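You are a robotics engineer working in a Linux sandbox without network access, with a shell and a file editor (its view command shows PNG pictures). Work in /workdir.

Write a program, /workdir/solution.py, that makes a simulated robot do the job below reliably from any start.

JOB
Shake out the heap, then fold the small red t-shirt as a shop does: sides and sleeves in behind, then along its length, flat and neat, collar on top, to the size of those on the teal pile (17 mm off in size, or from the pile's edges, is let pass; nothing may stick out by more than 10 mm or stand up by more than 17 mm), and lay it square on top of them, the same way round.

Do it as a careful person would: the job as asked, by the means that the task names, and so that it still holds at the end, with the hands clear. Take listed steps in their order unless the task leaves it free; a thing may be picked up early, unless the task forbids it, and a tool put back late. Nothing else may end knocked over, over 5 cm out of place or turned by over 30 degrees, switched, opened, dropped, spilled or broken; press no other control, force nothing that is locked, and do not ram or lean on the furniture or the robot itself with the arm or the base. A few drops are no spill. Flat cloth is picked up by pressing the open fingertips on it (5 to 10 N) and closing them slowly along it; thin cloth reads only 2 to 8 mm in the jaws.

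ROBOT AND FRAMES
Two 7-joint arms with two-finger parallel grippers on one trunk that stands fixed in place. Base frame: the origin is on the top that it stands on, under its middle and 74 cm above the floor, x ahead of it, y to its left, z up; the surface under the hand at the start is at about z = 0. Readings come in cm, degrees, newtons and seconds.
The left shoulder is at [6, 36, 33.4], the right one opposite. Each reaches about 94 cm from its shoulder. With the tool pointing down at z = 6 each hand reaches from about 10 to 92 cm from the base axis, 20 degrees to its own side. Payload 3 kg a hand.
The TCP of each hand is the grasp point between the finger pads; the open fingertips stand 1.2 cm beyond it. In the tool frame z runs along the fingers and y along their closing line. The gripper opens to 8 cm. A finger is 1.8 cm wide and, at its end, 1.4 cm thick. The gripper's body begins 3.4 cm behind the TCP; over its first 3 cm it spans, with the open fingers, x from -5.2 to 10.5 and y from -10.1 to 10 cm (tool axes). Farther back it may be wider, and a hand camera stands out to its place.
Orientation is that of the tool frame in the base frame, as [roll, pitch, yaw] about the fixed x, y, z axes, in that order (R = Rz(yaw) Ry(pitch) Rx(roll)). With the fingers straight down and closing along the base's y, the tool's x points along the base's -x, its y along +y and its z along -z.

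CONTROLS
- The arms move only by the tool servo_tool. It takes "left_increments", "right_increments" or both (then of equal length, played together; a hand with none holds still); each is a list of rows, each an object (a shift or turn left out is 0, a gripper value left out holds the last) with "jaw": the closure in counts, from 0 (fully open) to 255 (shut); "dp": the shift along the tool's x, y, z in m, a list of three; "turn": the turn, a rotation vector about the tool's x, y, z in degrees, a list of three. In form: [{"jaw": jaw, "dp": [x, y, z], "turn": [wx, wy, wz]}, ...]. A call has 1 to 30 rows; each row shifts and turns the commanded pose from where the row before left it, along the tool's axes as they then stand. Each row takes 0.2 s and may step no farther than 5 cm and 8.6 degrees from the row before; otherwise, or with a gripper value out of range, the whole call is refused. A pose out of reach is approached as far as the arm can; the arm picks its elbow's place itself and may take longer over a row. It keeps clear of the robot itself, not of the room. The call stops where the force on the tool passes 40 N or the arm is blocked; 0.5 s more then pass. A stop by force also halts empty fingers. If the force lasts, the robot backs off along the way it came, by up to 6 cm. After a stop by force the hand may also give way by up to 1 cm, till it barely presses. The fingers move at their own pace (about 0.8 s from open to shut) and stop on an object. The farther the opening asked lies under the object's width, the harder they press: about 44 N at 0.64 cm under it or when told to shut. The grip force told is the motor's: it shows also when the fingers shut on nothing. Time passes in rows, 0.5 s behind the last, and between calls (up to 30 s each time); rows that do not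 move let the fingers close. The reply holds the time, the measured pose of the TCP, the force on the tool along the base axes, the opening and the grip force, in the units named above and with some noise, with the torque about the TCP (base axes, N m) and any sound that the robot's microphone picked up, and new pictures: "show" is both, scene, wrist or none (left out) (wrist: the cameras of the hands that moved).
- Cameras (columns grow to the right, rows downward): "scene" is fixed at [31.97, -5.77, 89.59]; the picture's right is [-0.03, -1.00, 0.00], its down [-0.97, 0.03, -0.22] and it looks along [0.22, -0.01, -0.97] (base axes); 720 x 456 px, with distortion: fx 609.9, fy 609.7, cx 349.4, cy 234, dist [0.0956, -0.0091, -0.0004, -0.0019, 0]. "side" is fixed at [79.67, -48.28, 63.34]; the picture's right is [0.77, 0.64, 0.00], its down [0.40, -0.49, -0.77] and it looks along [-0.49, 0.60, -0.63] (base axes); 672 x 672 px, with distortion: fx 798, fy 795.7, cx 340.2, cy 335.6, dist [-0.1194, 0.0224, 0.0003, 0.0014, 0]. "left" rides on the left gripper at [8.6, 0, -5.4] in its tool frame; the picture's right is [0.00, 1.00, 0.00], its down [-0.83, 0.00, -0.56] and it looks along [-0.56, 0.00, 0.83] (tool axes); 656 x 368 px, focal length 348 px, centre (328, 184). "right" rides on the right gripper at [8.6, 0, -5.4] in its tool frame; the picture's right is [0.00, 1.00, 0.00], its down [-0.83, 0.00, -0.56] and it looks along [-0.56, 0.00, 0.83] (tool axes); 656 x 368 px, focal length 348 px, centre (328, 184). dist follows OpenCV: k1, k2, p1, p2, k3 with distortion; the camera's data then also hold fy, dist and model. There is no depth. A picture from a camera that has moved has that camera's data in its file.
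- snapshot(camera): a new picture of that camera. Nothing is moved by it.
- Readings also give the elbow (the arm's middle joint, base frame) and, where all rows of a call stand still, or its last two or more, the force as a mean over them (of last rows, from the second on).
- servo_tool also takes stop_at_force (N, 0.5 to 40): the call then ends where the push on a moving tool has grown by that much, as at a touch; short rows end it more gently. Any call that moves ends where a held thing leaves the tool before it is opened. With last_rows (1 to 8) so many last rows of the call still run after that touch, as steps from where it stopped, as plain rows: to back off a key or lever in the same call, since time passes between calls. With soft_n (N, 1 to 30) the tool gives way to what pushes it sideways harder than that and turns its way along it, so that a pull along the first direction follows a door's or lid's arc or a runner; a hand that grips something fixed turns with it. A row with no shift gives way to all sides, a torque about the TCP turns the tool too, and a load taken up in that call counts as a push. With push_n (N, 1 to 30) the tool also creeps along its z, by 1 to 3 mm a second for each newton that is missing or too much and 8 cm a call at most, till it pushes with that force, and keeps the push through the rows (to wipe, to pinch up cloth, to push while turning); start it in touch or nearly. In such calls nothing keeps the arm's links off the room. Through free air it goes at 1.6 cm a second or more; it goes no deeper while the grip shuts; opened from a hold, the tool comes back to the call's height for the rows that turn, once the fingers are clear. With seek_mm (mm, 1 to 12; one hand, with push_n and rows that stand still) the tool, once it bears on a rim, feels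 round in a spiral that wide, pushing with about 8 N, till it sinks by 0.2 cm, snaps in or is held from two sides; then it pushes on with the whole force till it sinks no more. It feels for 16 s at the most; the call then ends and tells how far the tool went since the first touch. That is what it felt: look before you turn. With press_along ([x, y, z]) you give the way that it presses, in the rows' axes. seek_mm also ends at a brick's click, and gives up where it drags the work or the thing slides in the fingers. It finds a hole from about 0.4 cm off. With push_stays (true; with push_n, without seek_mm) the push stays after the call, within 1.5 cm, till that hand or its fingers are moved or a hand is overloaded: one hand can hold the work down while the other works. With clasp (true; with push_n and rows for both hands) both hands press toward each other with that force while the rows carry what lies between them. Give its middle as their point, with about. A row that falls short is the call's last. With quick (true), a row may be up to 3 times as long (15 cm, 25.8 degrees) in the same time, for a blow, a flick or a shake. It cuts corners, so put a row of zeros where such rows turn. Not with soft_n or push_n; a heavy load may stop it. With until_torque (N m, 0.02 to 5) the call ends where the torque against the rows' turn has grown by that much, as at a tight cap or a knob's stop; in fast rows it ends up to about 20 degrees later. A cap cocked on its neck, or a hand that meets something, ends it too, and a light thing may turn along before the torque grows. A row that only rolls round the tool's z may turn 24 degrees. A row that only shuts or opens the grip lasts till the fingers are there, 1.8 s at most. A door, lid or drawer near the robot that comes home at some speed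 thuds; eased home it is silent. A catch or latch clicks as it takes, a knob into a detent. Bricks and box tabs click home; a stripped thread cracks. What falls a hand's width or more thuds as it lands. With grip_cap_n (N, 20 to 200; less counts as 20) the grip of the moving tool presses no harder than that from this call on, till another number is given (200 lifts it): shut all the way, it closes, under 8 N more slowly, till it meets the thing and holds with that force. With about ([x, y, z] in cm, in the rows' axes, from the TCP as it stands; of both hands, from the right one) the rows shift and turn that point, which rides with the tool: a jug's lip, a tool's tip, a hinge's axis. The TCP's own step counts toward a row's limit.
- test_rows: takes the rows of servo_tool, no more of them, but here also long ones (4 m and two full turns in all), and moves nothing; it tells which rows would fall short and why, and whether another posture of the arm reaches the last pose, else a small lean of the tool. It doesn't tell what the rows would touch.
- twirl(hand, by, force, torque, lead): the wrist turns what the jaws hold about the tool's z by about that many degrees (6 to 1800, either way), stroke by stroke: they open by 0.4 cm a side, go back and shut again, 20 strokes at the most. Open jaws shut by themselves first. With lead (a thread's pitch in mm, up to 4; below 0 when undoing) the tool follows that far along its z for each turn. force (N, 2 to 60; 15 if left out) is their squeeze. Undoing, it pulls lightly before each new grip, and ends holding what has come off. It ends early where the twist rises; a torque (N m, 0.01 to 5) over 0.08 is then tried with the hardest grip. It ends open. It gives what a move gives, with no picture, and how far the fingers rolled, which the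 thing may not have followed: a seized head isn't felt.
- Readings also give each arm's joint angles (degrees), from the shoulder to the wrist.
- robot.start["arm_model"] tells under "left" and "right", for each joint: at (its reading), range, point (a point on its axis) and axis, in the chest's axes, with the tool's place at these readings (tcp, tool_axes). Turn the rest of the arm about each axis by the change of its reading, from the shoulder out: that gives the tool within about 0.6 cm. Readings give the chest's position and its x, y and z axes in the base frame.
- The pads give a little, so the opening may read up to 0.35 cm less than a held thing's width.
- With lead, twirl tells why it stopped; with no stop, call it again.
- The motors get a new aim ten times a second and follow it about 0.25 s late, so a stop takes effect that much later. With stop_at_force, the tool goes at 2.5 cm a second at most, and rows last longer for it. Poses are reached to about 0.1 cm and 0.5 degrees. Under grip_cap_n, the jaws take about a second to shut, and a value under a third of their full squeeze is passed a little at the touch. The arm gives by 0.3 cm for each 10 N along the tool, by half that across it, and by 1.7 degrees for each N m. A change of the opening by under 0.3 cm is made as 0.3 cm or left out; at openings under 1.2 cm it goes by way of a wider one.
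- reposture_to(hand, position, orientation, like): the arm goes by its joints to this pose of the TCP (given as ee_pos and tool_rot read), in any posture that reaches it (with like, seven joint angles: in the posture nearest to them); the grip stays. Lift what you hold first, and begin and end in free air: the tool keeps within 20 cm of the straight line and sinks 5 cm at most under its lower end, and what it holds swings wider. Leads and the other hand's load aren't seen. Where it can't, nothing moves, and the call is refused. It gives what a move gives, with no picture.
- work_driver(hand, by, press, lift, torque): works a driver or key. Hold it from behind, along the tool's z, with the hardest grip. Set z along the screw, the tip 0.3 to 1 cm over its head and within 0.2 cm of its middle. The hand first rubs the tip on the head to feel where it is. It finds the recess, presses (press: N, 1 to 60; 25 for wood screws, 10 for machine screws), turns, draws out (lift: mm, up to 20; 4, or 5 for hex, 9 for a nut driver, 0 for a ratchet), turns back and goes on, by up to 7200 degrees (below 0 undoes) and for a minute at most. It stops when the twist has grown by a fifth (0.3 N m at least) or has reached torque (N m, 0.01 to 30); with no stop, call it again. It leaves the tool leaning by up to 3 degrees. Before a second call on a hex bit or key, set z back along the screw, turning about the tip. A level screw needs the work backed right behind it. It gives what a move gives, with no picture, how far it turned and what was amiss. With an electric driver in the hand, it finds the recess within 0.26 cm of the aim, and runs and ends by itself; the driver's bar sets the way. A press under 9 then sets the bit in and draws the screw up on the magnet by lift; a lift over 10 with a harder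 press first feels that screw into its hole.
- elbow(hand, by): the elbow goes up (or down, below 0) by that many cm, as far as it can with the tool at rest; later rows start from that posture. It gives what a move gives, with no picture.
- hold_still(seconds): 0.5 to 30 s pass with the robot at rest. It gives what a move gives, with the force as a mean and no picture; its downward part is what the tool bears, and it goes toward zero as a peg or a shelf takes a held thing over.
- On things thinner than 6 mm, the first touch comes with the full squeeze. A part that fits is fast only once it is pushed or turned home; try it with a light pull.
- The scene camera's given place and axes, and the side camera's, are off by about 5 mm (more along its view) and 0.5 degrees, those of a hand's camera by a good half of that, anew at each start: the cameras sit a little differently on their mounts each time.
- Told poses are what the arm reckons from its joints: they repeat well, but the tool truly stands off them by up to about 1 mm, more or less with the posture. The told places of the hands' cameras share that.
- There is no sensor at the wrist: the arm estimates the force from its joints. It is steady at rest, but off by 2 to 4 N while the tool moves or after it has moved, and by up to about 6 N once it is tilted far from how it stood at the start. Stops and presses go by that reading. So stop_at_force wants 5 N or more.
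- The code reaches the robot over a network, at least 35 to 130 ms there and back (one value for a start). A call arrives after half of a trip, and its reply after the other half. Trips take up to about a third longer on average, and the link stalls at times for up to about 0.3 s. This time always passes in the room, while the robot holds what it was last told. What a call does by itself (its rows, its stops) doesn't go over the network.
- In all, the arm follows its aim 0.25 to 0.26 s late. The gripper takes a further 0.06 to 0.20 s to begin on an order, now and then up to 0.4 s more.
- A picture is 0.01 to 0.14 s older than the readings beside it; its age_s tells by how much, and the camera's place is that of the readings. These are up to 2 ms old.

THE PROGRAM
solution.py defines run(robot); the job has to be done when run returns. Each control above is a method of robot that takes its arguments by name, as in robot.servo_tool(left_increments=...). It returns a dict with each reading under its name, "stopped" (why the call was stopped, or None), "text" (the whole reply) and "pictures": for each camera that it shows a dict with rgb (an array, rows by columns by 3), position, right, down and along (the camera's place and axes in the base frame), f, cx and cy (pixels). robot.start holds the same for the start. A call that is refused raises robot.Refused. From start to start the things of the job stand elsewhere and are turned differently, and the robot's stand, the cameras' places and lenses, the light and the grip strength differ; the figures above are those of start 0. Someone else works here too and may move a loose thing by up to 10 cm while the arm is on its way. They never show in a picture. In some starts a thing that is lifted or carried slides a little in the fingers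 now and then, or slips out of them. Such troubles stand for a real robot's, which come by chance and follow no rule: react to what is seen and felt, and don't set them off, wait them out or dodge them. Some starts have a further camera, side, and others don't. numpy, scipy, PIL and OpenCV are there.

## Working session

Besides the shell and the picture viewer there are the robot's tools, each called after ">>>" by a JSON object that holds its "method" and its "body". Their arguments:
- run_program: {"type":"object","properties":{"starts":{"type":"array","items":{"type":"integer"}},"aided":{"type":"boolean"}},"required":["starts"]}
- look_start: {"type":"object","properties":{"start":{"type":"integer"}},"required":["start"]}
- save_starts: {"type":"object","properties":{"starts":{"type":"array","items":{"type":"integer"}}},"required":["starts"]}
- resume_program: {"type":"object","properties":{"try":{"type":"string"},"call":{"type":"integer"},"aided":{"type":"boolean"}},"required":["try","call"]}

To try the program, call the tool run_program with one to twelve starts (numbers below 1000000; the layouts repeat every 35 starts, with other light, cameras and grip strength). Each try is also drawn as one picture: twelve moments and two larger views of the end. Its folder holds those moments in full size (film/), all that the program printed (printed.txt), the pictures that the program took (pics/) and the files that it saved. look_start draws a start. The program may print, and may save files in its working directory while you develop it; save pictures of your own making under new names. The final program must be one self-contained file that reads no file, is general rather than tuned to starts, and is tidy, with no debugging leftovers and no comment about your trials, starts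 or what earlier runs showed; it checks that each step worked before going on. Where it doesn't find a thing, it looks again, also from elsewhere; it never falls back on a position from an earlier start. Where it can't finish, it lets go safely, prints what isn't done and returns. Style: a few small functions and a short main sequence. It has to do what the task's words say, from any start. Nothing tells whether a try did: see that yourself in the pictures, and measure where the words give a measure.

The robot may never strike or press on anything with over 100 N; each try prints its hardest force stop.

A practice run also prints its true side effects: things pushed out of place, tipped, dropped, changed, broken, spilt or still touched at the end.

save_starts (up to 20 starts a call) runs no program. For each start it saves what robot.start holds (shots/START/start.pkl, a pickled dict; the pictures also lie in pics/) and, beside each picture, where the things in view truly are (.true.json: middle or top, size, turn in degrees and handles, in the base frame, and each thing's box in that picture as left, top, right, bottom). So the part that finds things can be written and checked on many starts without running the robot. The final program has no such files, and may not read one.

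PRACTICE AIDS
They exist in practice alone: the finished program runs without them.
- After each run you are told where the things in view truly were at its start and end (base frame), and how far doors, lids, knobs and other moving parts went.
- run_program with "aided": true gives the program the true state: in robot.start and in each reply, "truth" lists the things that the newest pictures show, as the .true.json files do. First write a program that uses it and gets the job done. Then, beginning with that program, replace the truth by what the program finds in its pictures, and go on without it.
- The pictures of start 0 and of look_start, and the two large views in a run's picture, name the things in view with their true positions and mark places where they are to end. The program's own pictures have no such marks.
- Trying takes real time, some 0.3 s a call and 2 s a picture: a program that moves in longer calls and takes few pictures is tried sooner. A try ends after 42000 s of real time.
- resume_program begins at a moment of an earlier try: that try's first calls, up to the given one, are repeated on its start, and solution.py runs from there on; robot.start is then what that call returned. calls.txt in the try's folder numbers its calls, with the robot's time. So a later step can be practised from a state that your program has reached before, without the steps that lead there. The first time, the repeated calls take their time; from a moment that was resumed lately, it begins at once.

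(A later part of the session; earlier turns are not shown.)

```bash
cd /workdir; ls; ls src dev; wc -l src/*.py dev/*.py; cat src/a_head.py src/b_maps.py
```

```text
data
dev
pics
runs
shots
solution.py
src
start0
viz
dev:
base0.py
base1.py
build.sh
collect.py
devlog.py
exp.py
exp_reach.py
fake.py
geo.py
h.py
looks.py
sheet0.py
sheet1.py
starts.py
t1.py
t10.py
t11.py
t12.py
t13.py
t2.py
t3.py
t4.py
t5.py
t6.py
t7.py
t8.py
t9.py
v.py

src:
a_head.py
b_maps.py
c_arms.py
d_seeing.py
e_plans.py
f_hands.py
   63 src/a_head.py
  122 src/b_maps.py
  226 src/c_arms.py
  159 src/d_seeing.py
  101 src/e_plans.py
   84 src/f_hands.py
   39 dev/base0.py
   84 dev/base1.py
   12 dev/collect.py
   25 dev/devlog.py
   58 dev/exp.py
   17 dev/exp_reach.py
   26 dev/fake.py
   17 dev/geo.py
   25 dev/h.py
   17 dev/looks.py
   15 dev/sheet0.py
   22 dev/sheet1.py
    1 dev/starts.py
   18 dev/t1.py
   22 dev/t10.py
   26 dev/t11.py
   31 dev/t12.py
   10 dev/t13.py
   23 dev/t2.py
    9 dev/t3.py
   13 dev/t4.py
   40 dev/t5.py
   19 dev/t6.py
   14 dev/t7.py
   11 dev/t8.py
   10 dev/t9.py
   35 dev/v.py
 1394 total
"""Shake out a red t-shirt, fold it as a shop does and lay it on the teal pile.

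Lengths are in cm and angles in degrees, in the robot's base frame. The shirt's own
coordinates are u (across, from the middle) and v (from the hem toward the collar).
"""
from collections import namedtuple
from functools import reduce

import cv2
import numpy as np
from scipy.optimize import minimize
from scipy.spatial.transform import Rotation

LEFT, RIGHT = BOTH = (0, 1)
NAMES = ("left", "right")
SIDES = np.array([1, -1])


class Trouble(Exception):
    """A step did not come out as it should."""


# ---------------------------------------------------------------- plane geometry

def norm(v):
    return np.linalg.norm(v, axis=-1)


def unit(v):
    v = np.asarray(v, float)
    return v / np.maximum(norm(v), 1e-9)[..., None]


def heading(v):
    return np.degrees(np.arctan2(v[..., 1], v[..., 0]))


def direction(angle):
    return np.stack([np.cos(np.radians(angle)), np.sin(np.radians(angle))], -1)


def wrap(angle, middle=0, period=360):
    return (angle - middle + period / 2) % period - period / 2 + middle


class Frame(namedtuple("Frame", "origin angle")):
    """Coordinates on the table: v runs along `angle` and u to the left of it."""

    def at(self, uv):
        uv = np.asarray(uv, float)
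        return self.origin + uv[..., :1] * direction(self.angle + 90) + uv[..., 1:] * direction(self.angle)

    def local(self, xy):
        return (xy - self.origin) @ direction(np.array([self.angle + 90, self.angle])).T


def trace(corners, step=1.0):
    """Evenly spaced points along a polyline."""
    corners = np.asarray(corners, float)
    run = np.r_[0, np.cumsum(norm(np.diff(corners, axis=0)))]
    at = np.linspace(0, run[-1], max(int(round(run[-1] / step)), 1) + 1)
    return np.stack([np.interp(at, run, column) for column in corners.T], -1)


# ---------------------------------------------------------------- pictures as maps of the table

CELL = 0.2
MAP_ORIGIN = np.array([-6.0, -76.0])
MAP_XY = (MAP_ORIGIN + CELL * np.stack(np.mgrid[:530, :760], -1)).astype(np.float32)
FINGER_ROW = 272  # below this row a hand camera sees its own fingers


def sample(picture, xy, z):
    """Colours that a hand camera saw at the points xy of height z, and whether it saw them."""
    ray = np.concatenate([xy, np.full(xy.shape[:-1] + (1,), z)], -1) - picture["position"]
    depth = np.maximum(ray @ picture["along"], 1e-3)
    column = picture["f"] * (ray @ picture["right"]) / depth + picture["cx"]
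    row = picture["f"] * (ray @ picture["down"]) / depth + picture["cy"]
    seen = (column > 1) & (column < picture["rgb"].shape[1] - 2) & (row > 1) & (row < FINGER_ROW)
    colours = cv2.remap(picture["rgb"].astype(np.float32), column.astype(np.float32), row.astype(np.float32),
                        cv2.INTER_LINEAR, borderMode=cv2.BORDER_REPLICATE)
    return colours + 1e-3, seen


def lookup(layer, xy):
    """A map's values at the points xy."""
    index = np.clip(np.rint((xy - MAP_ORIGIN) / CELL).astype(int), 0, np.array(layer.shape) - 1)
    return layer[index[..., 0], index[..., 1]]


def opened(mask, size):
    disc = cv2.getStructuringElement(cv2.MORPH_ELLIPSE, (int(size / CELL) | 1,) * 2)
    return cv2.morphologyEx(mask.astype(np.uint8), cv2.MORPH_OPEN, disc) > 0


def depth_in(mask):
    """Distance from a mask's edge: positive inside, negative outside."""
    inside, outside = (cv2.distanceTransform(np.pad(m, 1, constant_values=rim).astype(np.uint8), cv2.DIST_L2, 5)
                       for m, rim in ((mask, False), (~mask, True)))
    return CELL * np.where(mask, inside[1:-1, 1:-1] - 0.5, 0.5 - outside[1:-1, 1:-1])


def largest(mask, convex=False):
    """The largest patch of a mask, with its holes filled."""
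    contours, _ = cv2.findContours(mask.astype(np.uint8), cv2.RETR_EXTERNAL, cv2.CHAIN_APPROX_NONE)
    patch = np.zeros(mask.shape, np.uint8)
    if contours:
        contour = max(contours, key=cv2.contourArea)
        cv2.fillPoly(patch, [cv2.convexHull(contour) if convex else contour], 1)
    return patch > 0


def tints(colours):
    """Log ratios red to green and green to blue, which shadows hardly change."""
    return np.log(colours[..., 0] / colours[..., 1]), np.log(colours[..., 1] / colours[..., 2])


def balanced(picture, table):
    """The picture with its colours scaled so that the table's wood in it is neutral."""
    colours, seen = sample(picture, MAP_XY[::3, ::3], 0)
    wood = colours[seen & table[::3, ::3]]
    if len(wood) < 50:
        wood = colours[seen]
    redness, yellowness = tints(wood)
    wood = wood[np.abs(redness - 0.13) < 0.27]
    if len(wood) == 0:
        raise Trouble("the table is not in view")
    wood = wood[tints(wood)[1] >= np.percentile(tints(wood)[1], 30)]
    return dict(picture, rgb=(picture["rgb"] + np.float32(4)) / np.median(wood, axis=0))


def is_red(colours):
    redness, yellowness = tints(colours)
    return redness - 0.5 * yellowness > 0.24


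def is_teal(colours):
    return tints(colours)[0] < -0.42


def agreed(pictures, test, z, xy=MAP_XY):
    """Where the test holds at height z in every picture that shows the place."""
    passed, shown = np.ones(xy.shape[:2], bool), np.zeros(xy.shape[:2], bool)
    for picture in pictures:
        colours, seen = sample(picture, xy, z)
        passed &= test(colours) | ~seen
        shown |= seen
    return passed & shown


def best_span(places, weights):
    """The interval of places, to the nearest half cm, whose weights have the greatest sum."""
    sums = np.r_[0, np.cumsum(np.bincount(np.rint(2 * (places - places.min())).astype(int), weights))]
    end = np.argmax(sums - np.minimum.accumulate(sums))
    return places.min() - 0.25 + np.array([np.argmin(sums[:end + 1]), end]) / 2


def best_rectangle(votes):
    """Mask of the rectangle that gathers the most votes."""
    xy, weights = MAP_XY[::4, ::4].reshape(-1, 2), votes[::4, ::4].ravel()
    found = []
    for angle in np.arange(0.5, 90):
        frame = Frame(np.zeros(2), angle)
        uv, spans = frame.local(xy), np.zeros((2, 2))
        within = weights > -np.inf
        for axis in (0, 1) * 3:
            spans[axis] = best_span(uv[:, axis], np.where(within, weights, 0) + 0.5 * (not spans.any()))
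            within = (uv[:, axis] > spans[axis, 0]) & (uv[:, axis] < spans[axis, 1])
        found.append((weights[((uv > spans[:, 0]) & (uv < spans[:, 1])).all(1)].sum(), frame, spans))
    _, frame, spans = max(found, key=lambda entry: entry[0])
    uv = frame.local(MAP_XY)
    return ((uv > spans[:, 0]) & (uv < spans[:, 1])).all(-1)


def find_table(pictures):
    """The table's top: the rectangle that is most yellow."""
    votes, shown = np.zeros(MAP_XY.shape[:2]), np.zeros(MAP_XY.shape[:2])
    for picture in pictures:
        colours, seen = sample(picture, MAP_XY, 0)
        red, green, blue = np.moveaxis(cv2.blur(colours, (5, 5)), -1, 0)
        woodiness = 1.08 * np.minimum(red, green) - blue
        vote = np.clip(8 * (woodiness / np.percentile(woodiness[seen], 96) - 0.66), -1, 1)
        votes += seen * np.where((red > 1.5 * green) | (green > 1.3 * red), -0.1, vote)
        shown += seen
    return best_rectangle(np.where(shown > 0, votes / np.maximum(shown, 1), -0.05))
```

```bash
cd /workdir; cat src/c_arms.py
```

```text
# ---------------------------------------------------------------- the arms: reach and clearance
# A pose is [x, y, z, yaw, tilt x, tilt y] of the fingertips. Untilted, the fingers point down, close across
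# the yaw and have their camera behind them; the tilt is the way and the angle by which they point aside.
# A station holds the poses of the left and the right hand, a path is an array of stations, and further
# leading axes hold alternative paths.

TIP = 1.2
CAMERA_PLACE = np.array([8.6, 0, -5.4 - TIP])
SHOULDERS = np.array([[6.0, 36.0, 33.4], [6.0, -36.0, 33.4]])
UPPER_ARM, FOREARM, WRIST_OFFSET, HAND_LENGTH = 32.7, 39.3, 8.8, 21.9
BALL_RADII = np.array([11, 10, 9, 8, 8.5, 10.5, 7, 6, 5, 5, 4.5, 4.5])
HAND_BALLS = np.array([[0, 0, -13], [0, 6, -8], [0, -6, -8], [7, 0, -7], [0, 0, -6]])
UNDERSIDE = np.array([[x, y, -4.6] for x, y in ((-5.2, 0), (10.5, 0), (-3, 10), (3, 10), (-3, -10), (3, -10),
                                                (0, 5), (0, -5), (9, 3), (9, -3), (5, 0))])
COLUMNS = np.array([[6.0, 36.0, 10.0], [6.0, -36.0, 10.0], [0.0, 0.0, 4.0]])  # x, y, radius
TILTS = np.vstack([(0, 0)] + [size * direction(np.arange(0, 360, 360 / count))
                              for size, count in ((10, 6), (20, 8), (32, 10), (45, 10))])
COMFORT = 2.0  # a margin beyond this is worth nothing more

HOME = np.array([[42.0, 22, 44, -90, 0, 0], [42, -22, 44, 90, 0, 0]])


def poses(xy, z, yaw, tilt=np.zeros(2)):
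    return np.stack(np.broadcast_arrays(xy[..., 0], xy[..., 1], z, yaw, tilt[..., 0], tilt[..., 1]), -1).astype(float)


def tool_axes(pose):
    """The tool's x, y and z axes as the rows of a matrix."""
    angle, way = np.radians(norm(pose[..., 4:]))[..., None], unit(pose[..., 4:])
    rows = []
    for level in (-direction(pose[..., 3]), direction(pose[..., 3] + 90)):
        part = (level * way).sum(-1, keepdims=True)
        rows.append(np.concatenate([level + part * (np.cos(angle) - 1) * way, part * np.sin(angle)], -1))
    return np.stack(rows + [np.concatenate([np.sin(angle) * way, -np.cos(angle)], -1)], -2)


def middle_yaw(hand, xy):
    """The yaw at which the last joint stands in the middle of its range."""
    return heading(xy - SHOULDERS[hand, :2]) - 45 * SIDES[hand]


def arm_at(hand, pose, room):
    """Middles of the balls that stand for an arm, and its margin of reach and of room for the hand."""
    shoulder, axes = SHOULDERS[hand], tool_axes(pose)
    along = axes[..., 2, :]
    top = pose[..., :3] - HAND_LENGTH * along
    back = shoulder + (0, 0, 15) - top
    wrist = top + WRIST_OFFSET * unit(back - (back * along).sum(-1, keepdims=True) * along)
    span, out = norm(wrist - shoulder), unit(wrist - shoulder)
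    ahead = np.clip((span ** 2 + UPPER_ARM ** 2 - FOREARM ** 2) / (2 * span), -UPPER_ARM, UPPER_ARM)[..., None]
    elbow = shoulder + ahead * out + np.sqrt(UPPER_ARM ** 2 - ahead ** 2) * unit((0, 0, 1) - out[..., 2:] * out)
    arm = [shoulder + k * (elbow - shoulder) for k in (0.1, 0.55)]
    arm += [elbow + k * (wrist - elbow) for k in (0, 0.35, 0.7, 1)] + [top]
    balls = np.concatenate([np.stack(arm, -2), pose[..., None, :3] + HAND_BALLS @ axes], -2)

    twist = np.abs(pose[..., 3] - middle_yaw(hand, pose[..., :2]))
    bend = np.degrees(np.arccos(np.clip((unit(wrist - elbow) * along).sum(-1), -1, 1)))
    columns = norm(balls[..., 6:, None, :2] - COLUMNS[:, :2]) - COLUMNS[:, 2] - BALL_RADII[6:, None]
    wrist_room = norm(wrist[..., None, :2] - COLUMNS[:, :2]) - COLUMNS[:, 2] - (7 + 2 * np.eye(3)[1 - hand])
    body = pose[..., None, :3] + UNDERSIDE @ axes
    over_pile = np.maximum(-lookup(room.pile_depth, body[..., :2]), 3 * (body[..., 2] - room.pile_top - 0.5))
    return balls, np.min([71 - span, span - 22, (155 - twist) / 5, (165 - bend) / 5, columns.min((-1, -2)),
                          wrist_room.min(-1), elbow[..., 0] + 6, lookup(room.air_depth, balls[..., 5:, :2]).min(-1),
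                          over_pile.min(-1), 3 * (body[..., 2].min(-1) - 1)], 0)


def gap_between(balls, others):
    squares = (balls ** 2).sum(-1)[..., None] + (others ** 2).sum(-1)[..., None, :] - 2 * balls @ others.swapaxes(-1, -2)
    return (np.sqrt(np.abs(squares)) - BALL_RADII - BALL_RADII[:, None]).min((-1, -2))


def margins(stations, room):
    """By how much each station is in reach and clear of the robot, the table and the pile."""
    found = []
    for part in np.array_split(stations.reshape(-1, 2, 6), stations.size // 12000 + 1):
        (left, left_margin), (right, right_margin) = (arm_at(hand, part[:, hand], room) for hand in BOTH)
        found.append(np.min([left_margin, right_margin, gap_between(left, right)], 0))
    return np.concatenate(found).reshape(stations.shape[:-2])


def tilted(stations, room):
    """The stations with each hand at the tilt that gives the most room."""
    options = stations + np.pad(TILTS, ((0, 0), (4, 0)))[:, None, None]
    arms = [arm_at(hand, options[..., hand, :], room) for hand in BOTH]
    cost, rows = 0.03 * norm(TILTS)[:, None], np.arange(len(stations))
    picks = [(np.minimum(margin, COMFORT) - cost).argmax(0) for _, margin in arms]
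    for hand in BOTH * 2:
        balls, margin = arms[hand]
        gap = gap_between(balls, arms[1 - hand][0][picks[1 - hand], rows])
        picks[hand] = (1.5 * np.minimum(margin, COMFORT) + np.minimum(gap, COMFORT) - 2 * cost).argmax(0)
    return np.stack([options[picks[hand], rows, hand] for hand in BOTH], -2)


def eased(paths, room):
    """The paths with the hands tilted where they are short of room, and each path's merit: its margin, less for tilts."""
    paths, found = paths.copy(), margins(paths, room)
    tight = np.argwhere((found < COMFORT) & (found.min(-1, keepdims=True) > -16))
    for first in range(0, len(tight), 60):
        index = tuple(tight[first:first + 60].T)
        paths[index] = tilted(paths[index], room)
        found[index] = margins(paths[index], room)
    return paths, np.minimum(found, 2 * COMFORT).min(-1) - 0.02 * norm(paths[..., 4:]).mean((-1, -2))


def best_of(paths, room, bonus=0):
    """The best of some alternative paths."""
    paths, merits = eased(np.asarray(paths), room)
    if merits.max() < -1.5:
        raise Trouble("the arms have no room for the next move")
    return paths[np.argmax(np.where(merits < min(merits.max(), 0), -np.inf, merits + bonus))]


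def facing_hands(left, right, left_z, right_z, turn):
    """Stations with the hands facing each other; at no turn the left one is to the left of the right one."""
    inward = np.clip(1.8 * (22 - norm(left - right)), 0, 12)[..., None] * direction(turn - 90)
    return np.stack(np.broadcast_arrays(poses(left, left_z, turn - 90, inward), poses(right, right_z, turn + 90, -inward)), -2)


def parked(room):
    """The station with both hands well aside."""
    spots = [poses(SHOULDERS[hand, :2] + 42 * direction(SIDES[hand] * np.arange(40, -41, -10)), 32, -45 * SIDES[hand])
             for hand in BOTH]
    return np.stack([spots[hand][np.argmax(np.minimum(arm_at(hand, spots[hand], room)[1], COMFORT))] for hand in BOTH])


def one_hand(hand, pose, room):
    """Stations with the other hand parked."""
    return np.where(np.arange(2)[:, None] == hand, pose[..., None, :], parked(room))


def swing(start, end, count=7):
    """Stations between two others, the hands turning about their middle."""
    k = np.linspace(0, 1, count + 2)[1:-1]
    path = start + k[:, None, None] * (end - start)
    first, last = (station[LEFT, :2] - station[RIGHT, :2] for station in (start, end))
    angles = [wrap(heading(line), station[:, 3].mean() + 90) for line, station in ((first, start), (last, end))]
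    half = np.interp(k, (0, 1), (norm(first), norm(last)))[:, None] / 2 * direction(np.interp(k, (0, 1), angles))
    path[..., :2] = path[..., :2].mean(1, keepdims=True) + SIDES[:, None] * half[:, None]
    return path


def moved(station, by=(0, 0), z=None):
    """The station shifted over the table, and set to another height."""
    station = station + np.r_[by, 0, 0, 0, 0]
    if z is not None:
        station[..., 2] = z
    return station


# ---------------------------------------------------------------- the arms: moving

class Rig:
    """The robot with its latest readings."""

    def __init__(self, robot):
        self.robot, self.now = robot, robot.start

    def tool(self, hand):
        turn = Rotation.from_euler("xyz", self.now[NAMES[hand] + "_tool_rot"], degrees=True)
        return np.array(self.now[NAMES[hand] + "_ee_pos"]), turn

    def pose(self, hand):
        place, turn = self.tool(hand)
        _, closing, along = turn.as_matrix().T
        tip, tilt = place + TIP * along, unit(along[:2]) * np.degrees(np.arccos(np.clip(-along[2], -1, 1)))
        untilted = tool_axes(poses(tip, 0, 0, tilt)) @ closing
        return poses(tip, tip[2], wrap(heading(untilted * (-1, 1, 1)) - 90, middle_yaw(hand, tip[:2])), tilt)

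    def station(self):
        return np.stack([self.pose(hand) for hand in BOTH])

    def check_hold(self, hands):
        if any(self.now[NAMES[hand] + "_finger_gap"] < 0.08 for hand in hands):
            raise Trouble("the cloth is not in the fingers")

    def rows(self, hand, path, jaws):
        place, turn = self.tool(hand)
        rows = []
        for index, pose in enumerate(path[:, hand]):
            axes = tool_axes(pose)
            next_place, next_turn = pose[:3] - TIP * axes[2], Rotation.from_matrix(axes.T)
            rows.append({"dp": (turn.inv().apply(next_place - place) / 100).tolist(),
                         "turn": (turn.inv() * next_turn).as_rotvec(degrees=True).tolist()})
            if index in jaws:
                rows[-1]["jaw"] = int(round(255 * (1 - jaws[index] / 8)))
            place, turn = next_place, next_turn
        return rows

    def play(self, path, hands=BOTH, jaws=(), **options):
        """One call with a row for each station; jaws maps row numbers to openings."""
        rows = {NAMES[hand] + "_increments": self.rows(hand, np.asarray(path), jaws) for hand in hands}
        self.now = self.robot.servo_tool(**rows, **options)

    def go(self, *legs, hands=BOTH, step=4.6, opening=None, **options):
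        """Move through stations and paths, and check that the hands got there."""
        path = np.concatenate([np.reshape(leg, (-1, 2, 6)) for leg in (self.station(),) + legs])
        moves = np.diff(path, axis=0)[:, hands]
        turning = (np.abs(moves[..., 3]) + 0.6 * norm(moves[..., 4:])) / 7 + norm(moves[..., 4:]) / 17
        ends = np.r_[0, np.cumsum(np.maximum((norm(moves[..., :3]) + 0.15 * turning) / step, turning).max(1) + 1e-3)]
        at = np.linspace(0, ends[-1], int(ends[-1]) + 2)[1:]
        rows = np.stack([np.interp(at, ends, column) for column in path.reshape(-1, 12).T], -1).reshape(-1, 2, 6)
        for first in range(0, len(rows), 30):
            part = rows[first:first + 30]
            self.play(part, hands, () if opening is None or first else {0: opening}, **options)
            if self.now["stopped"] and "stop_at_force" in options:
                return
            if self.now["stopped"] or norm((self.station() - part[-1])[hands, :3]).max() > 2:
                raise Trouble("a move was cut short: %s" % (self.now["stopped"] or "out of reach"))

    def travel(self, goal, room, height, *then, **options):
        """Go to a station by the clearest of several ways at the given height, and then on."""
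        here, ways = self.station(), []
        start, end = (moved(station, z=np.maximum(station[:, 2], height)) for station in (here, goal))
        straight = start + np.linspace(0, 1, 9)[1:-1, None, None] * (end - start)
        for way in (straight, swing(start, end)):
            for detour in ((0, 0), HOME[:, :2].mean(0) - way[3, :, :2].mean(0), (10, 0)):
                ways.append(np.concatenate([[start], way + np.hanning(9)[1:-1, None, None] * np.r_[detour, 0, 0, 0, 0], [end]]))
        spread = [norm(way[:, LEFT, :2] - way[:, RIGHT, :2]) for way in ways]
        strain = np.array([np.abs(line - np.linspace(line[0], line[-1], len(line))).max() for line in spread])
        self.go(best_of(ways, room, -0.3 * strain - np.tile((0, 0.8, 0.8), 2)), goal, *then, **options)

    def picture(self, hand):
        picture = self.robot.snapshot(camera=NAMES[hand])["pictures"][NAMES[hand]]
        return {key: np.asarray(picture[key]) for key in ("rgb", "position", "right", "down", "along", "f", "cx", "cy")}
```

```bash
cd /workdir; cat src/d_seeing.py
```

```text
# ---------------------------------------------------------------- finding things

Box = namedtuple("Box", "frame width length")  # the frame's origin is the middle
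Room = namedtuple("Room", "table free_depth air_depth pile_depth pile_top")
EMPTY_ROOM = Room(None, None, np.full(MAP_XY.shape[:2], 99.0), np.full(MAP_XY.shape[:2], -99.0), 0.0)

# Half the outline of a flat t-shirt of this cut, from the hem's middle round to the neck.
HEM_CORNER, ARMPIT, CUFF_LOW, CUFF_HIGH, SHOULDER, NECK_SIDE, NECK = HALF_SHIRT = np.array(
    [(14.8, 0), (14.8, 23), (19, 22), (24, 29.5), (14.5, 36.5), (5.5, 41.3), (0, 39.5)])
MIRROR = np.array([-1, 1])
SHIRT = trace(np.vstack([HALF_SHIRT, HALF_SHIRT[::-1] * MIRROR, HEM_CORNER]))


def survey(rig, room):
    """Pictures of the whole table from both hands."""
    pictures = []
    for tilt in (0, -23, -45):
        rig.travel(poses(np.array([[42, 20], [42, -20]]), 47, 0, np.array([tilt, 0])), room, 36)
        pictures += [rig.picture(hand) for hand in BOTH]
    return pictures


def opposite_views(rig, room, target, angle, distance, slant):
    """Two pictures of a point [x, y, z] by one hand, slanting in from opposite sides, best along the angle."""
    paths, bonus = [], []
    for hand in BOTH:
        for off in (0, 20, -20, 45, -45, 90):
            yaws = wrap(angle + off, middle_yaw(hand, target[:2]) - 90, 180) + np.array([0, 180])
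            pose = poses(target, target[2] + distance * np.cos(np.radians(slant)), yaws, (slant - 26) * direction(yaws))
            pose[:, :2] -= distance * np.sin(np.radians(slant)) * direction(yaws)
            pose[:, :3] -= CAMERA_PLACE @ tool_axes(pose)
            paths.append((hand, one_hand(hand, pose, room)))
            bonus.append(min(margins(paths[-1][1], room).min(), 3) - abs(off) / 45 - 0.01 * norm(target - SHOULDERS[hand]))
    hand, path = paths[np.argmax(bonus)]
    pictures = []
    for station in sorted(eased(path, room)[0] if max(bonus) < -2 else path, key=lambda s: abs(s - rig.station())[hand, 3]):
        rig.travel(station, room, 30)
        pictures.append(balanced(rig.picture(hand), room.table))
    return pictures


def box_round(mask, angle):
    """The least rectangle round a mask, with its length nearest to the given angle."""
    points = MAP_XY[mask]
    frames = [Frame(np.zeros(2), angle + turn) for turn in np.arange(-45, 45, 0.5)]
    ends = np.array([np.percentile(frame.local(points[::3]), (0.5, 99.5), axis=0) for frame in frames])
    frame = frames[np.argmin(np.diff(ends, axis=1).prod(-1))]
    low, high = np.percentile(frame.local(points), (0.05, 99.95), axis=0)
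    return Box(Frame(frame.at((low + high) / 2), frame.angle), *(high - low + CELL))


def patch_in(pictures, test, z, where):
    return largest(opened(agreed(pictures, test, z) & where, 0.6))


def aligned(pictures, test, z, where):
    """Two opposite views, each moved half way to the other, which cancels the camera's mounting error."""
    masks = [patch_in([picture], test, z, where).astype(np.float32) for picture in pictures]
    both = np.logical_and(*(sample(picture, MAP_XY, z)[1] for picture in pictures)) & where
    first, second = (np.where(both, 2 * mask - 1, 0).astype(np.float32) for mask in masks)
    match = cv2.matchTemplate(np.pad(first, 12), second * (depth_in(both) > 12 * CELL), cv2.TM_CCORR)
    shift = np.r_[CELL * (np.array(np.unravel_index(match.argmax(), match.shape)) - 12), 0]
    return [dict(picture, position=picture["position"] + k * shift) for picture, k in zip(pictures, (-0.5, 0.5))]


def measure_pile(pictures, top, where):
    """The top shirt of the pile; its frame points to the collar, which is the end with the blunt corners."""
    mask = patch_in(pictures, is_teal, top, where)
    if not mask.any():
        raise Trouble("the pile is not in view")
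    box = box_round(mask, 0)
    whole = patch_in(aligned(pictures, is_teal, top - 1, where), is_teal, top - 1, where)
    fills = []
    for angle in box.frame.angle + np.arange(0, 360, 90):
        end = box_round(whole, angle)
        strip = np.stack(np.meshgrid(np.linspace(-0.45, 0.45, 30) * end.width, end.length / 2 - np.linspace(0.2, 2.5, 12)), -1)
        fills.append((lookup(whole, end.frame.at(strip)).mean() + (end.width > end.length), angle, end))
    _, angle, end = min(fills)
    return Box(Frame(box.frame.origin, angle), end.width, end.length)


def room_round(table, pictures):
    """What is free on the table, given the pile on its tray and the robot's feet."""
    pile = patch_in(pictures, is_teal, 3.5, table)
    if pile.sum() * CELL ** 2 < 100:
        raise Trouble("the pile is not in view")
    pile_depth = depth_in(largest(pile, convex=True)) + 1.2
    feet = (norm(MAP_XY[..., None, :] - COLUMNS[:, :2]) - COLUMNS[:, 2]).min(-1)
    air = np.maximum(depth_in(table) + 3, np.minimum(34 - np.abs(MAP_XY[..., 1]), 62 - MAP_XY[..., 0]))
    return Room(table, np.min([depth_in(table), -pile_depth - 2.5, feet - 2], 0), air, pile_depth, 5.0)


def red_patch(pictures, room, z=0.3):
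    mask = patch_in(pictures, is_red, z, depth_in(room.table) > -0.5)
    if mask.sum() * CELL ** 2 < 80:
        raise Trouble("the red shirt is not in view")
    return mask


def corners_of(mask, reach):
    """The convex corners of a mask's outline, with how far the outline turns at each."""
    contour = max(cv2.findContours(mask.astype(np.uint8), cv2.RETR_EXTERNAL, cv2.CHAIN_APPROX_NONE)[0], key=len)
    points = MAP_XY[contour[:, 0, 1], contour[:, 0, 0]]
    points = trace(np.vstack([points, points[:1]]), 0.25)[:-1]
    count = int(reach / 0.25)
    turn = wrap(heading(np.roll(points, -count, 0) - points) - heading(points - np.roll(points, count, 0)))
    turn *= np.sign(turn.sum())
    peaks = (turn >= np.max([np.roll(turn, k) for k in range(-count, count + 1)], 0)) & (turn > 25)
    return points[peaks], turn[peaks]


def far_tips(mask):
    """Pairs of tips that stick out of a crumpled shirt, the sharpest and farthest apart first."""
    tips, turn = corners_of(mask, 2.5)
    first, second = np.triu_indices(len(tips), 1)
    worth = norm(tips[first] - tips[second]) + 0.03 * np.minimum(turn[first], 90) + 0.03 * np.minimum(turn[second], 90)
    order = np.argsort(-worth)[:6]
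    return np.stack([tips[first], tips[second]], 1)[order], worth[order]


def find_hem(mask):
    """The best match of two square corners a hem's width apart: its frame, its width and its misfit."""
    depth, (tips, _), found = depth_in(mask), corners_of(mask, 3), [(None, 0, np.inf)]
    for a in tips:
        for b in tips[np.abs(norm(tips - a) - 2 * HEM_CORNER[0] + 2) < 5]:
            frame, width = Frame((a + b) / 2, heading(a - b) - 90), norm(a - b)
            if lookup(depth, frame.at((0, 6))) > 0:
                rim = trace(np.array([(-1, 9), (-1, 0), (1, 0), (1, 9)]) * (width / 2, 1))
                misfit = [np.minimum(np.abs(lookup(depth, frame.at(line))), 3).mean() for line in (rim, SHIRT)]
                found.append((frame, width, misfit[0] + 0.2 * misfit[1] + 0.1 * abs(width - 2 * HEM_CORNER[0])))
    return min(found, key=lambda entry: entry[2])


def fitted(mask, frame, outline):
    """The frame, near the given one, in which an outline best follows the mask's edge."""
    depth = depth_in(mask)

    def misfit(change):
        points = Frame(frame.origin + change[:2], frame.angle + 2 * change[2]).at(outline)
        return np.minimum(np.abs(lookup(depth, points)), 2).mean()

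    best = minimize(misfit, np.zeros(3), method="Nelder-Mead", options=dict(initial_simplex=np.eye(4, 3) * 1.5, xatol=0.02))
    return Frame(frame.origin + best.x[:2], frame.angle + 2 * best.x[2])


def edge_of(mask, frame, start, way):
    """The last point of a mask on a line, in the frame's coordinates."""
    line = np.asarray(start, float) + np.arange(0, 45, 0.05)[:, None] * unit(way)
    return line[np.flatnonzero(np.r_[True, lookup(mask, frame.at(line))[1:]])[-1]]


def close_look(rig, room, frame, v, distance=55, z=0.3):
    """Two opposite pictures of the cloth that lies round a place of the frame, and its mask."""
    middle = frame.at((0, v))
    pictures = opposite_views(rig, room, np.r_[middle, z], frame.angle, distance, 18)
    pictures = aligned(pictures, is_red, z, room.table)
    return pictures, red_patch(pictures, room, z)
```

```bash
cd /workdir; cat src/e_plans.py src/f_hands.py
```

```text
# ---------------------------------------------------------------- the paths of each step
# The functions take a frame, or many at once, and give both ways of sharing the work between the hands.

HEM_HALF = HEM_CORNER[0] - 1.2  # where the hem is held
Lays = namedtuple("Lays", "frames merits")  # merits: for each way, for each frame


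def either_way(a, b, a_z, b_z, angle):
    """Paths with the left hand on a, and on b; a lies to the left of b, seen along the angle."""
    return np.stack([facing_hands(a, b, a_z, b_z, wrap(angle)), facing_hands(b, a, b_z, a_z, wrap(angle + 180))])


def abreast(frame, half, v, z):
    """Paths with the hands side by side, across the frame."""
    uv = np.stack(np.broadcast_arrays(half, np.asarray(v, float)), -1)
    return either_way(frame.at(uv), frame.at(uv * MIRROR), np.asarray(z), np.asarray(z), frame.angle)


def pick_paths(frame, half=HEM_HALF, v=1.5):
    return abreast(frame, half, (v, v + 4, v + 10), (0, 18, 40))


def lay_paths(frame, half, length, height):
    """Slanting down and backward, so that the cloth trails out along the frame."""
    return abreast(frame, half, 1.5 + length * np.array([1, 0.66, 0.33, 0.07, 0]),
                   0.6 + height * np.array([1, 0.66, 0.33, 0.04, 0]))


def side_fold_paths(frame, side, half_width):
    k = np.linspace(0, 1, 3)
    ends = [frame.at(np.stack([side * (u + 2 * (half_width - u) * k), v + 0 * k], -1)) for u, v in ((22, 27), (13.5, 1.2))]
    return either_way(*ends, 10 * np.sin(np.pi * k), 4 * np.sin(np.pi * k), frame.angle - 90)


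def length_fold_paths(frame):
    return abreast(frame, 7.5, (38, 19, 0), (0, 16, 0))


def transfer_paths(frame, pile):
    target = Frame(pile.frame.origin, pile.frame.angle + 180)
    return abreast(frame, 7.5, (0, 12), (0, 28)), abreast(target, 7.5, (12, 2, -9), (26, 15, 5))


def merits_of(paths, room):
    return eased(paths, room)[1]


def spare_room(frames, outline, room):
    return reduce(np.minimum, (lookup(room.free_depth, frames.at([point]))[..., 0] for point in outline))


def frames_with_room(outline, room, most=600):
    """Frames spread over the table in which an outline lies on free wood and the hands come near its foot."""
    grid = np.stack(np.meshgrid(np.arange(10, 80, 2.5), np.arange(-60, 60, 2.5), np.arange(-180, 180, 10)), -1)
    grid = np.random.default_rng(0).permutation(grid.reshape(-1, 1, 3))
    spare = spare_room(Frame(grid[..., :2], grid[..., 2]), outline, room)
    grid = grid[spare >= min(1, np.sort(spare)[-150])]
    near = margins(abreast(Frame(grid[..., :2], grid[..., 2]), HEM_HALF, (1.5,), (0,)), room).max((0, 2))
    grid = grid[near >= min(-9, np.sort(near)[-50])][:most]
    return Frame(grid[..., :2], grid[..., 2])


def fold_merits(frames, pile, room):
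    """How well the arms can fold a shirt that lies in these frames and take it to the pile."""
    lift, put = (merits_of(paths, room) for paths in transfer_paths(frames, pile))
    put = put + max(1.5 - put.max(), 0)
    steps = [length_fold_paths(frames)] + [side_fold_paths(frames, side, pile.width / 2) for side in SIDES]
    return np.min([np.minimum(lift.T, put).max(-1)] + [merits_of(paths, room).max(0) for paths in steps], 0)


def lays_to_fold(pile, room):
    """Where the shirt can be laid flat by its hem and then be folded."""
    frames = frames_with_room(SHIRT[::3], room)
    spare = np.minimum(spare_room(frames, SHIRT, room) - 1, spare_room(frames, [(-15, 43), (15, 43), (0, 46)], room))
    merits = np.minimum(merits_of(lay_paths(frames, HEM_HALF, 45, 41), room), fold_merits(frames, pile, room))
    return Lays(frames, np.minimum(merits, spare) + 0.1 * np.minimum(spare, 6))


def lays_to_swap(room):
    """Where the hem can be put down so that each hand then reaches the other's corner."""
    outline = trace(np.array([(-16, 0), (16, 0), (18, 34), (-18, 34), (-16, 0)]), 4)
    frames = frames_with_room(outline, room, 1200)
    lay, pick = (merits_of(paths, room) for paths in (lay_paths(frames, HEM_HALF, 30, 34), pick_paths(frames)))
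    return Lays(frames, np.minimum(np.minimum(lay, pick[::-1]), spare_room(frames, outline, room)))


def lays_to_spread(room):
    """Where the shirt can be laid by its sleeves so that both hands then reach its hem."""
    outline = trace(np.array([(-21, 0), (21, 0), (15, 12), (15, 40), (-15, 40), (-15, 12), (-21, 0)]), 4)
    frames = frames_with_room(outline, room)
    hem = merits_of(pick_paths(Frame(frames.at((0, 28)), frames.angle + 180)), room).max(0)
    spare = spare_room(frames, outline, room)
    return Lays(frames, np.minimum(np.minimum(merits_of(lay_paths(frames, 22, 42, 32), room), hem), spare)
                + 0.1 * np.minimum(spare, 6))


def best_lay(lays, way):
    index = lays.merits[way].argmax()
    return Frame(lays.frames.origin[index, 0], lays.frames.angle[index, 0]), lays.merits[way, index]


# ---------------------------------------------------------------- handling cloth

def pinch(rig, room, station, opening=3.5, toward=np.array([0.1, 0]), top=0.0, clear=1.0):
    """Press the open fingertips on the cloth and close them along it, so that they meet at the station.

    While they close, the hands shift by half the opening times `toward`: one finger then stands still.
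    """
    start = moved(station, -opening / 2 * toward)
    rig.travel(moved(start, z=top + 12), room, top + 18, moved(start, z=top + clear + 2), moved(start, z=top + clear),
               opening=opening)
    waits = int(2 + 2.5 * clear)
    shut = np.r_[np.zeros(waits), np.linspace(0, 1, 7)[1:], 1, 1]
    here = rig.station()
    rig.play([moved(here, k * opening / 2 * toward) for k in shut], BOTH,
             {row: opening * (1 - shut[row]) for row in range(waits, waits + 6)}, push_n=7)


def let_go(rig, way, sweep=2.0, opening=2.4):
    """Open the fingers while moving on, which lays the pinched edge over, and rise."""
    here = rig.station()
    steps = [(k * opening / 2, 0) for k in (0.33, 0.67, 1)]
    steps += [(opening / 2 + k * sweep, z) for k, z in ((0.3, 0), (0.65, 0), (1, 0.2), (1.3, 1.5), (1.3, 5), (1.3, 9))]
    rig.play([moved(here, shift * way, here[:, 2] + z) for shift, z in steps], BOTH,
             {row: opening * (row + 1) / 3 for row in range(3)})


def shake_and_lay(rig, room, frame, way, widest, length, height):
    """Pull the hanging shirt taut between the hands, shake it, and lay it down along the frame."""
    half = norm(np.diff(rig.station()[:, :2], axis=0))[0] / 2
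    spots = [abreast(frame, np.array([half, widest, widest, widest]), v + np.array([0, 0, -5, 5]), 47)[way]
             for v in length * np.array([0.9, 0.65, 0.4])]
    slack, taut = best_of(spots, room, (0.4, 0.2, 0))[:2]
    rig.travel(slack, room, 47)
    rig.check_hold(BOTH)
    rig.go(taut, step=0.5, stop_at_force=5)
    here = rig.station()
    flick = np.r_[5 * direction(frame.angle), 2, 0, 0, 0]
    half = norm(np.diff(here[:, :2], axis=0))[0] / 2 - 0.4
    here[:, :2] = here[:, :2].mean(0) + half * unit(here[:, :2] - here[:, :2].mean(0))
    rig.play([here + k * flick for k in (0, 1, -1, 1, -1, 0, 0, 0)], quick=True)
    rig.check_hold(BOTH)
    rig.go(eased(lay_paths(frame, half, length, height)[way], room)[0], step=3.5)
    rig.check_hold(BOTH)
    let_go(rig, -direction(frame.angle))
    return half


def spread_by_tips(rig, room, mask, lays):
    """Take the shirt by two far tips, which lets its hem fall free."""
    paths, bonus = [], []
    for (a, b), worth in zip(*far_tips(mask)):
        paths += list(pick_paths(Frame((a + b) / 2, heading(a - b) - 90), norm(a - b) / 2 - 1.6, 0))
        bonus += [2 * worth] * 2
    path = best_of(paths, room, np.array(bonus))
    pinch(rig, room, path[0], clear=3)
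    rig.go(path[1:])
    rig.check_hold(BOTH)
    way = lays.merits.max(1).argmax()
    return shake_and_lay(rig, room, best_lay(lays, way)[0], way, 24, 42, 32)


def lay_by_hem(rig, room, hem, width, pick_way, frame, way, length, height):
    path = eased(pick_paths(hem, width / 2 - 1.2, 2.2)[pick_way], room)[0]
    pinch(rig, room, path[0], 3.2, direction(hem.angle))
    rig.go(path[1:])
    rig.check_hold(BOTH)
    return shake_and_lay(rig, room, frame, way, HEM_CORNER[0] + 2, length, height)


def fold_over(rig, room, crease, grips, opening, arch, spare, thickness):
    """Pinch the cloth at two places behind a crease and carry them over it; the crease's frame points the way."""
    grips = grips[np.argsort(-crease.local(grips)[:, 0])]
    turn = np.linspace(0, np.pi, 9)
    ends, heights = [], []
    for u, v in crease.local(grips):
        ends.append(crease.at(np.stack([u + 0 * turn, v * np.cos(turn) - spare * turn / np.pi], -1)))
        heights.append(thickness - arch * v * np.sin(turn))
    path = best_of(either_way(*ends, *heights, crease.angle), room)
    pinch(rig, room, path[0], opening, direction(crease.angle))
    rig.go(path[1:], step=1.6)
    rig.check_hold(BOTH)
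    let_go(rig, direction(crease.angle))
```

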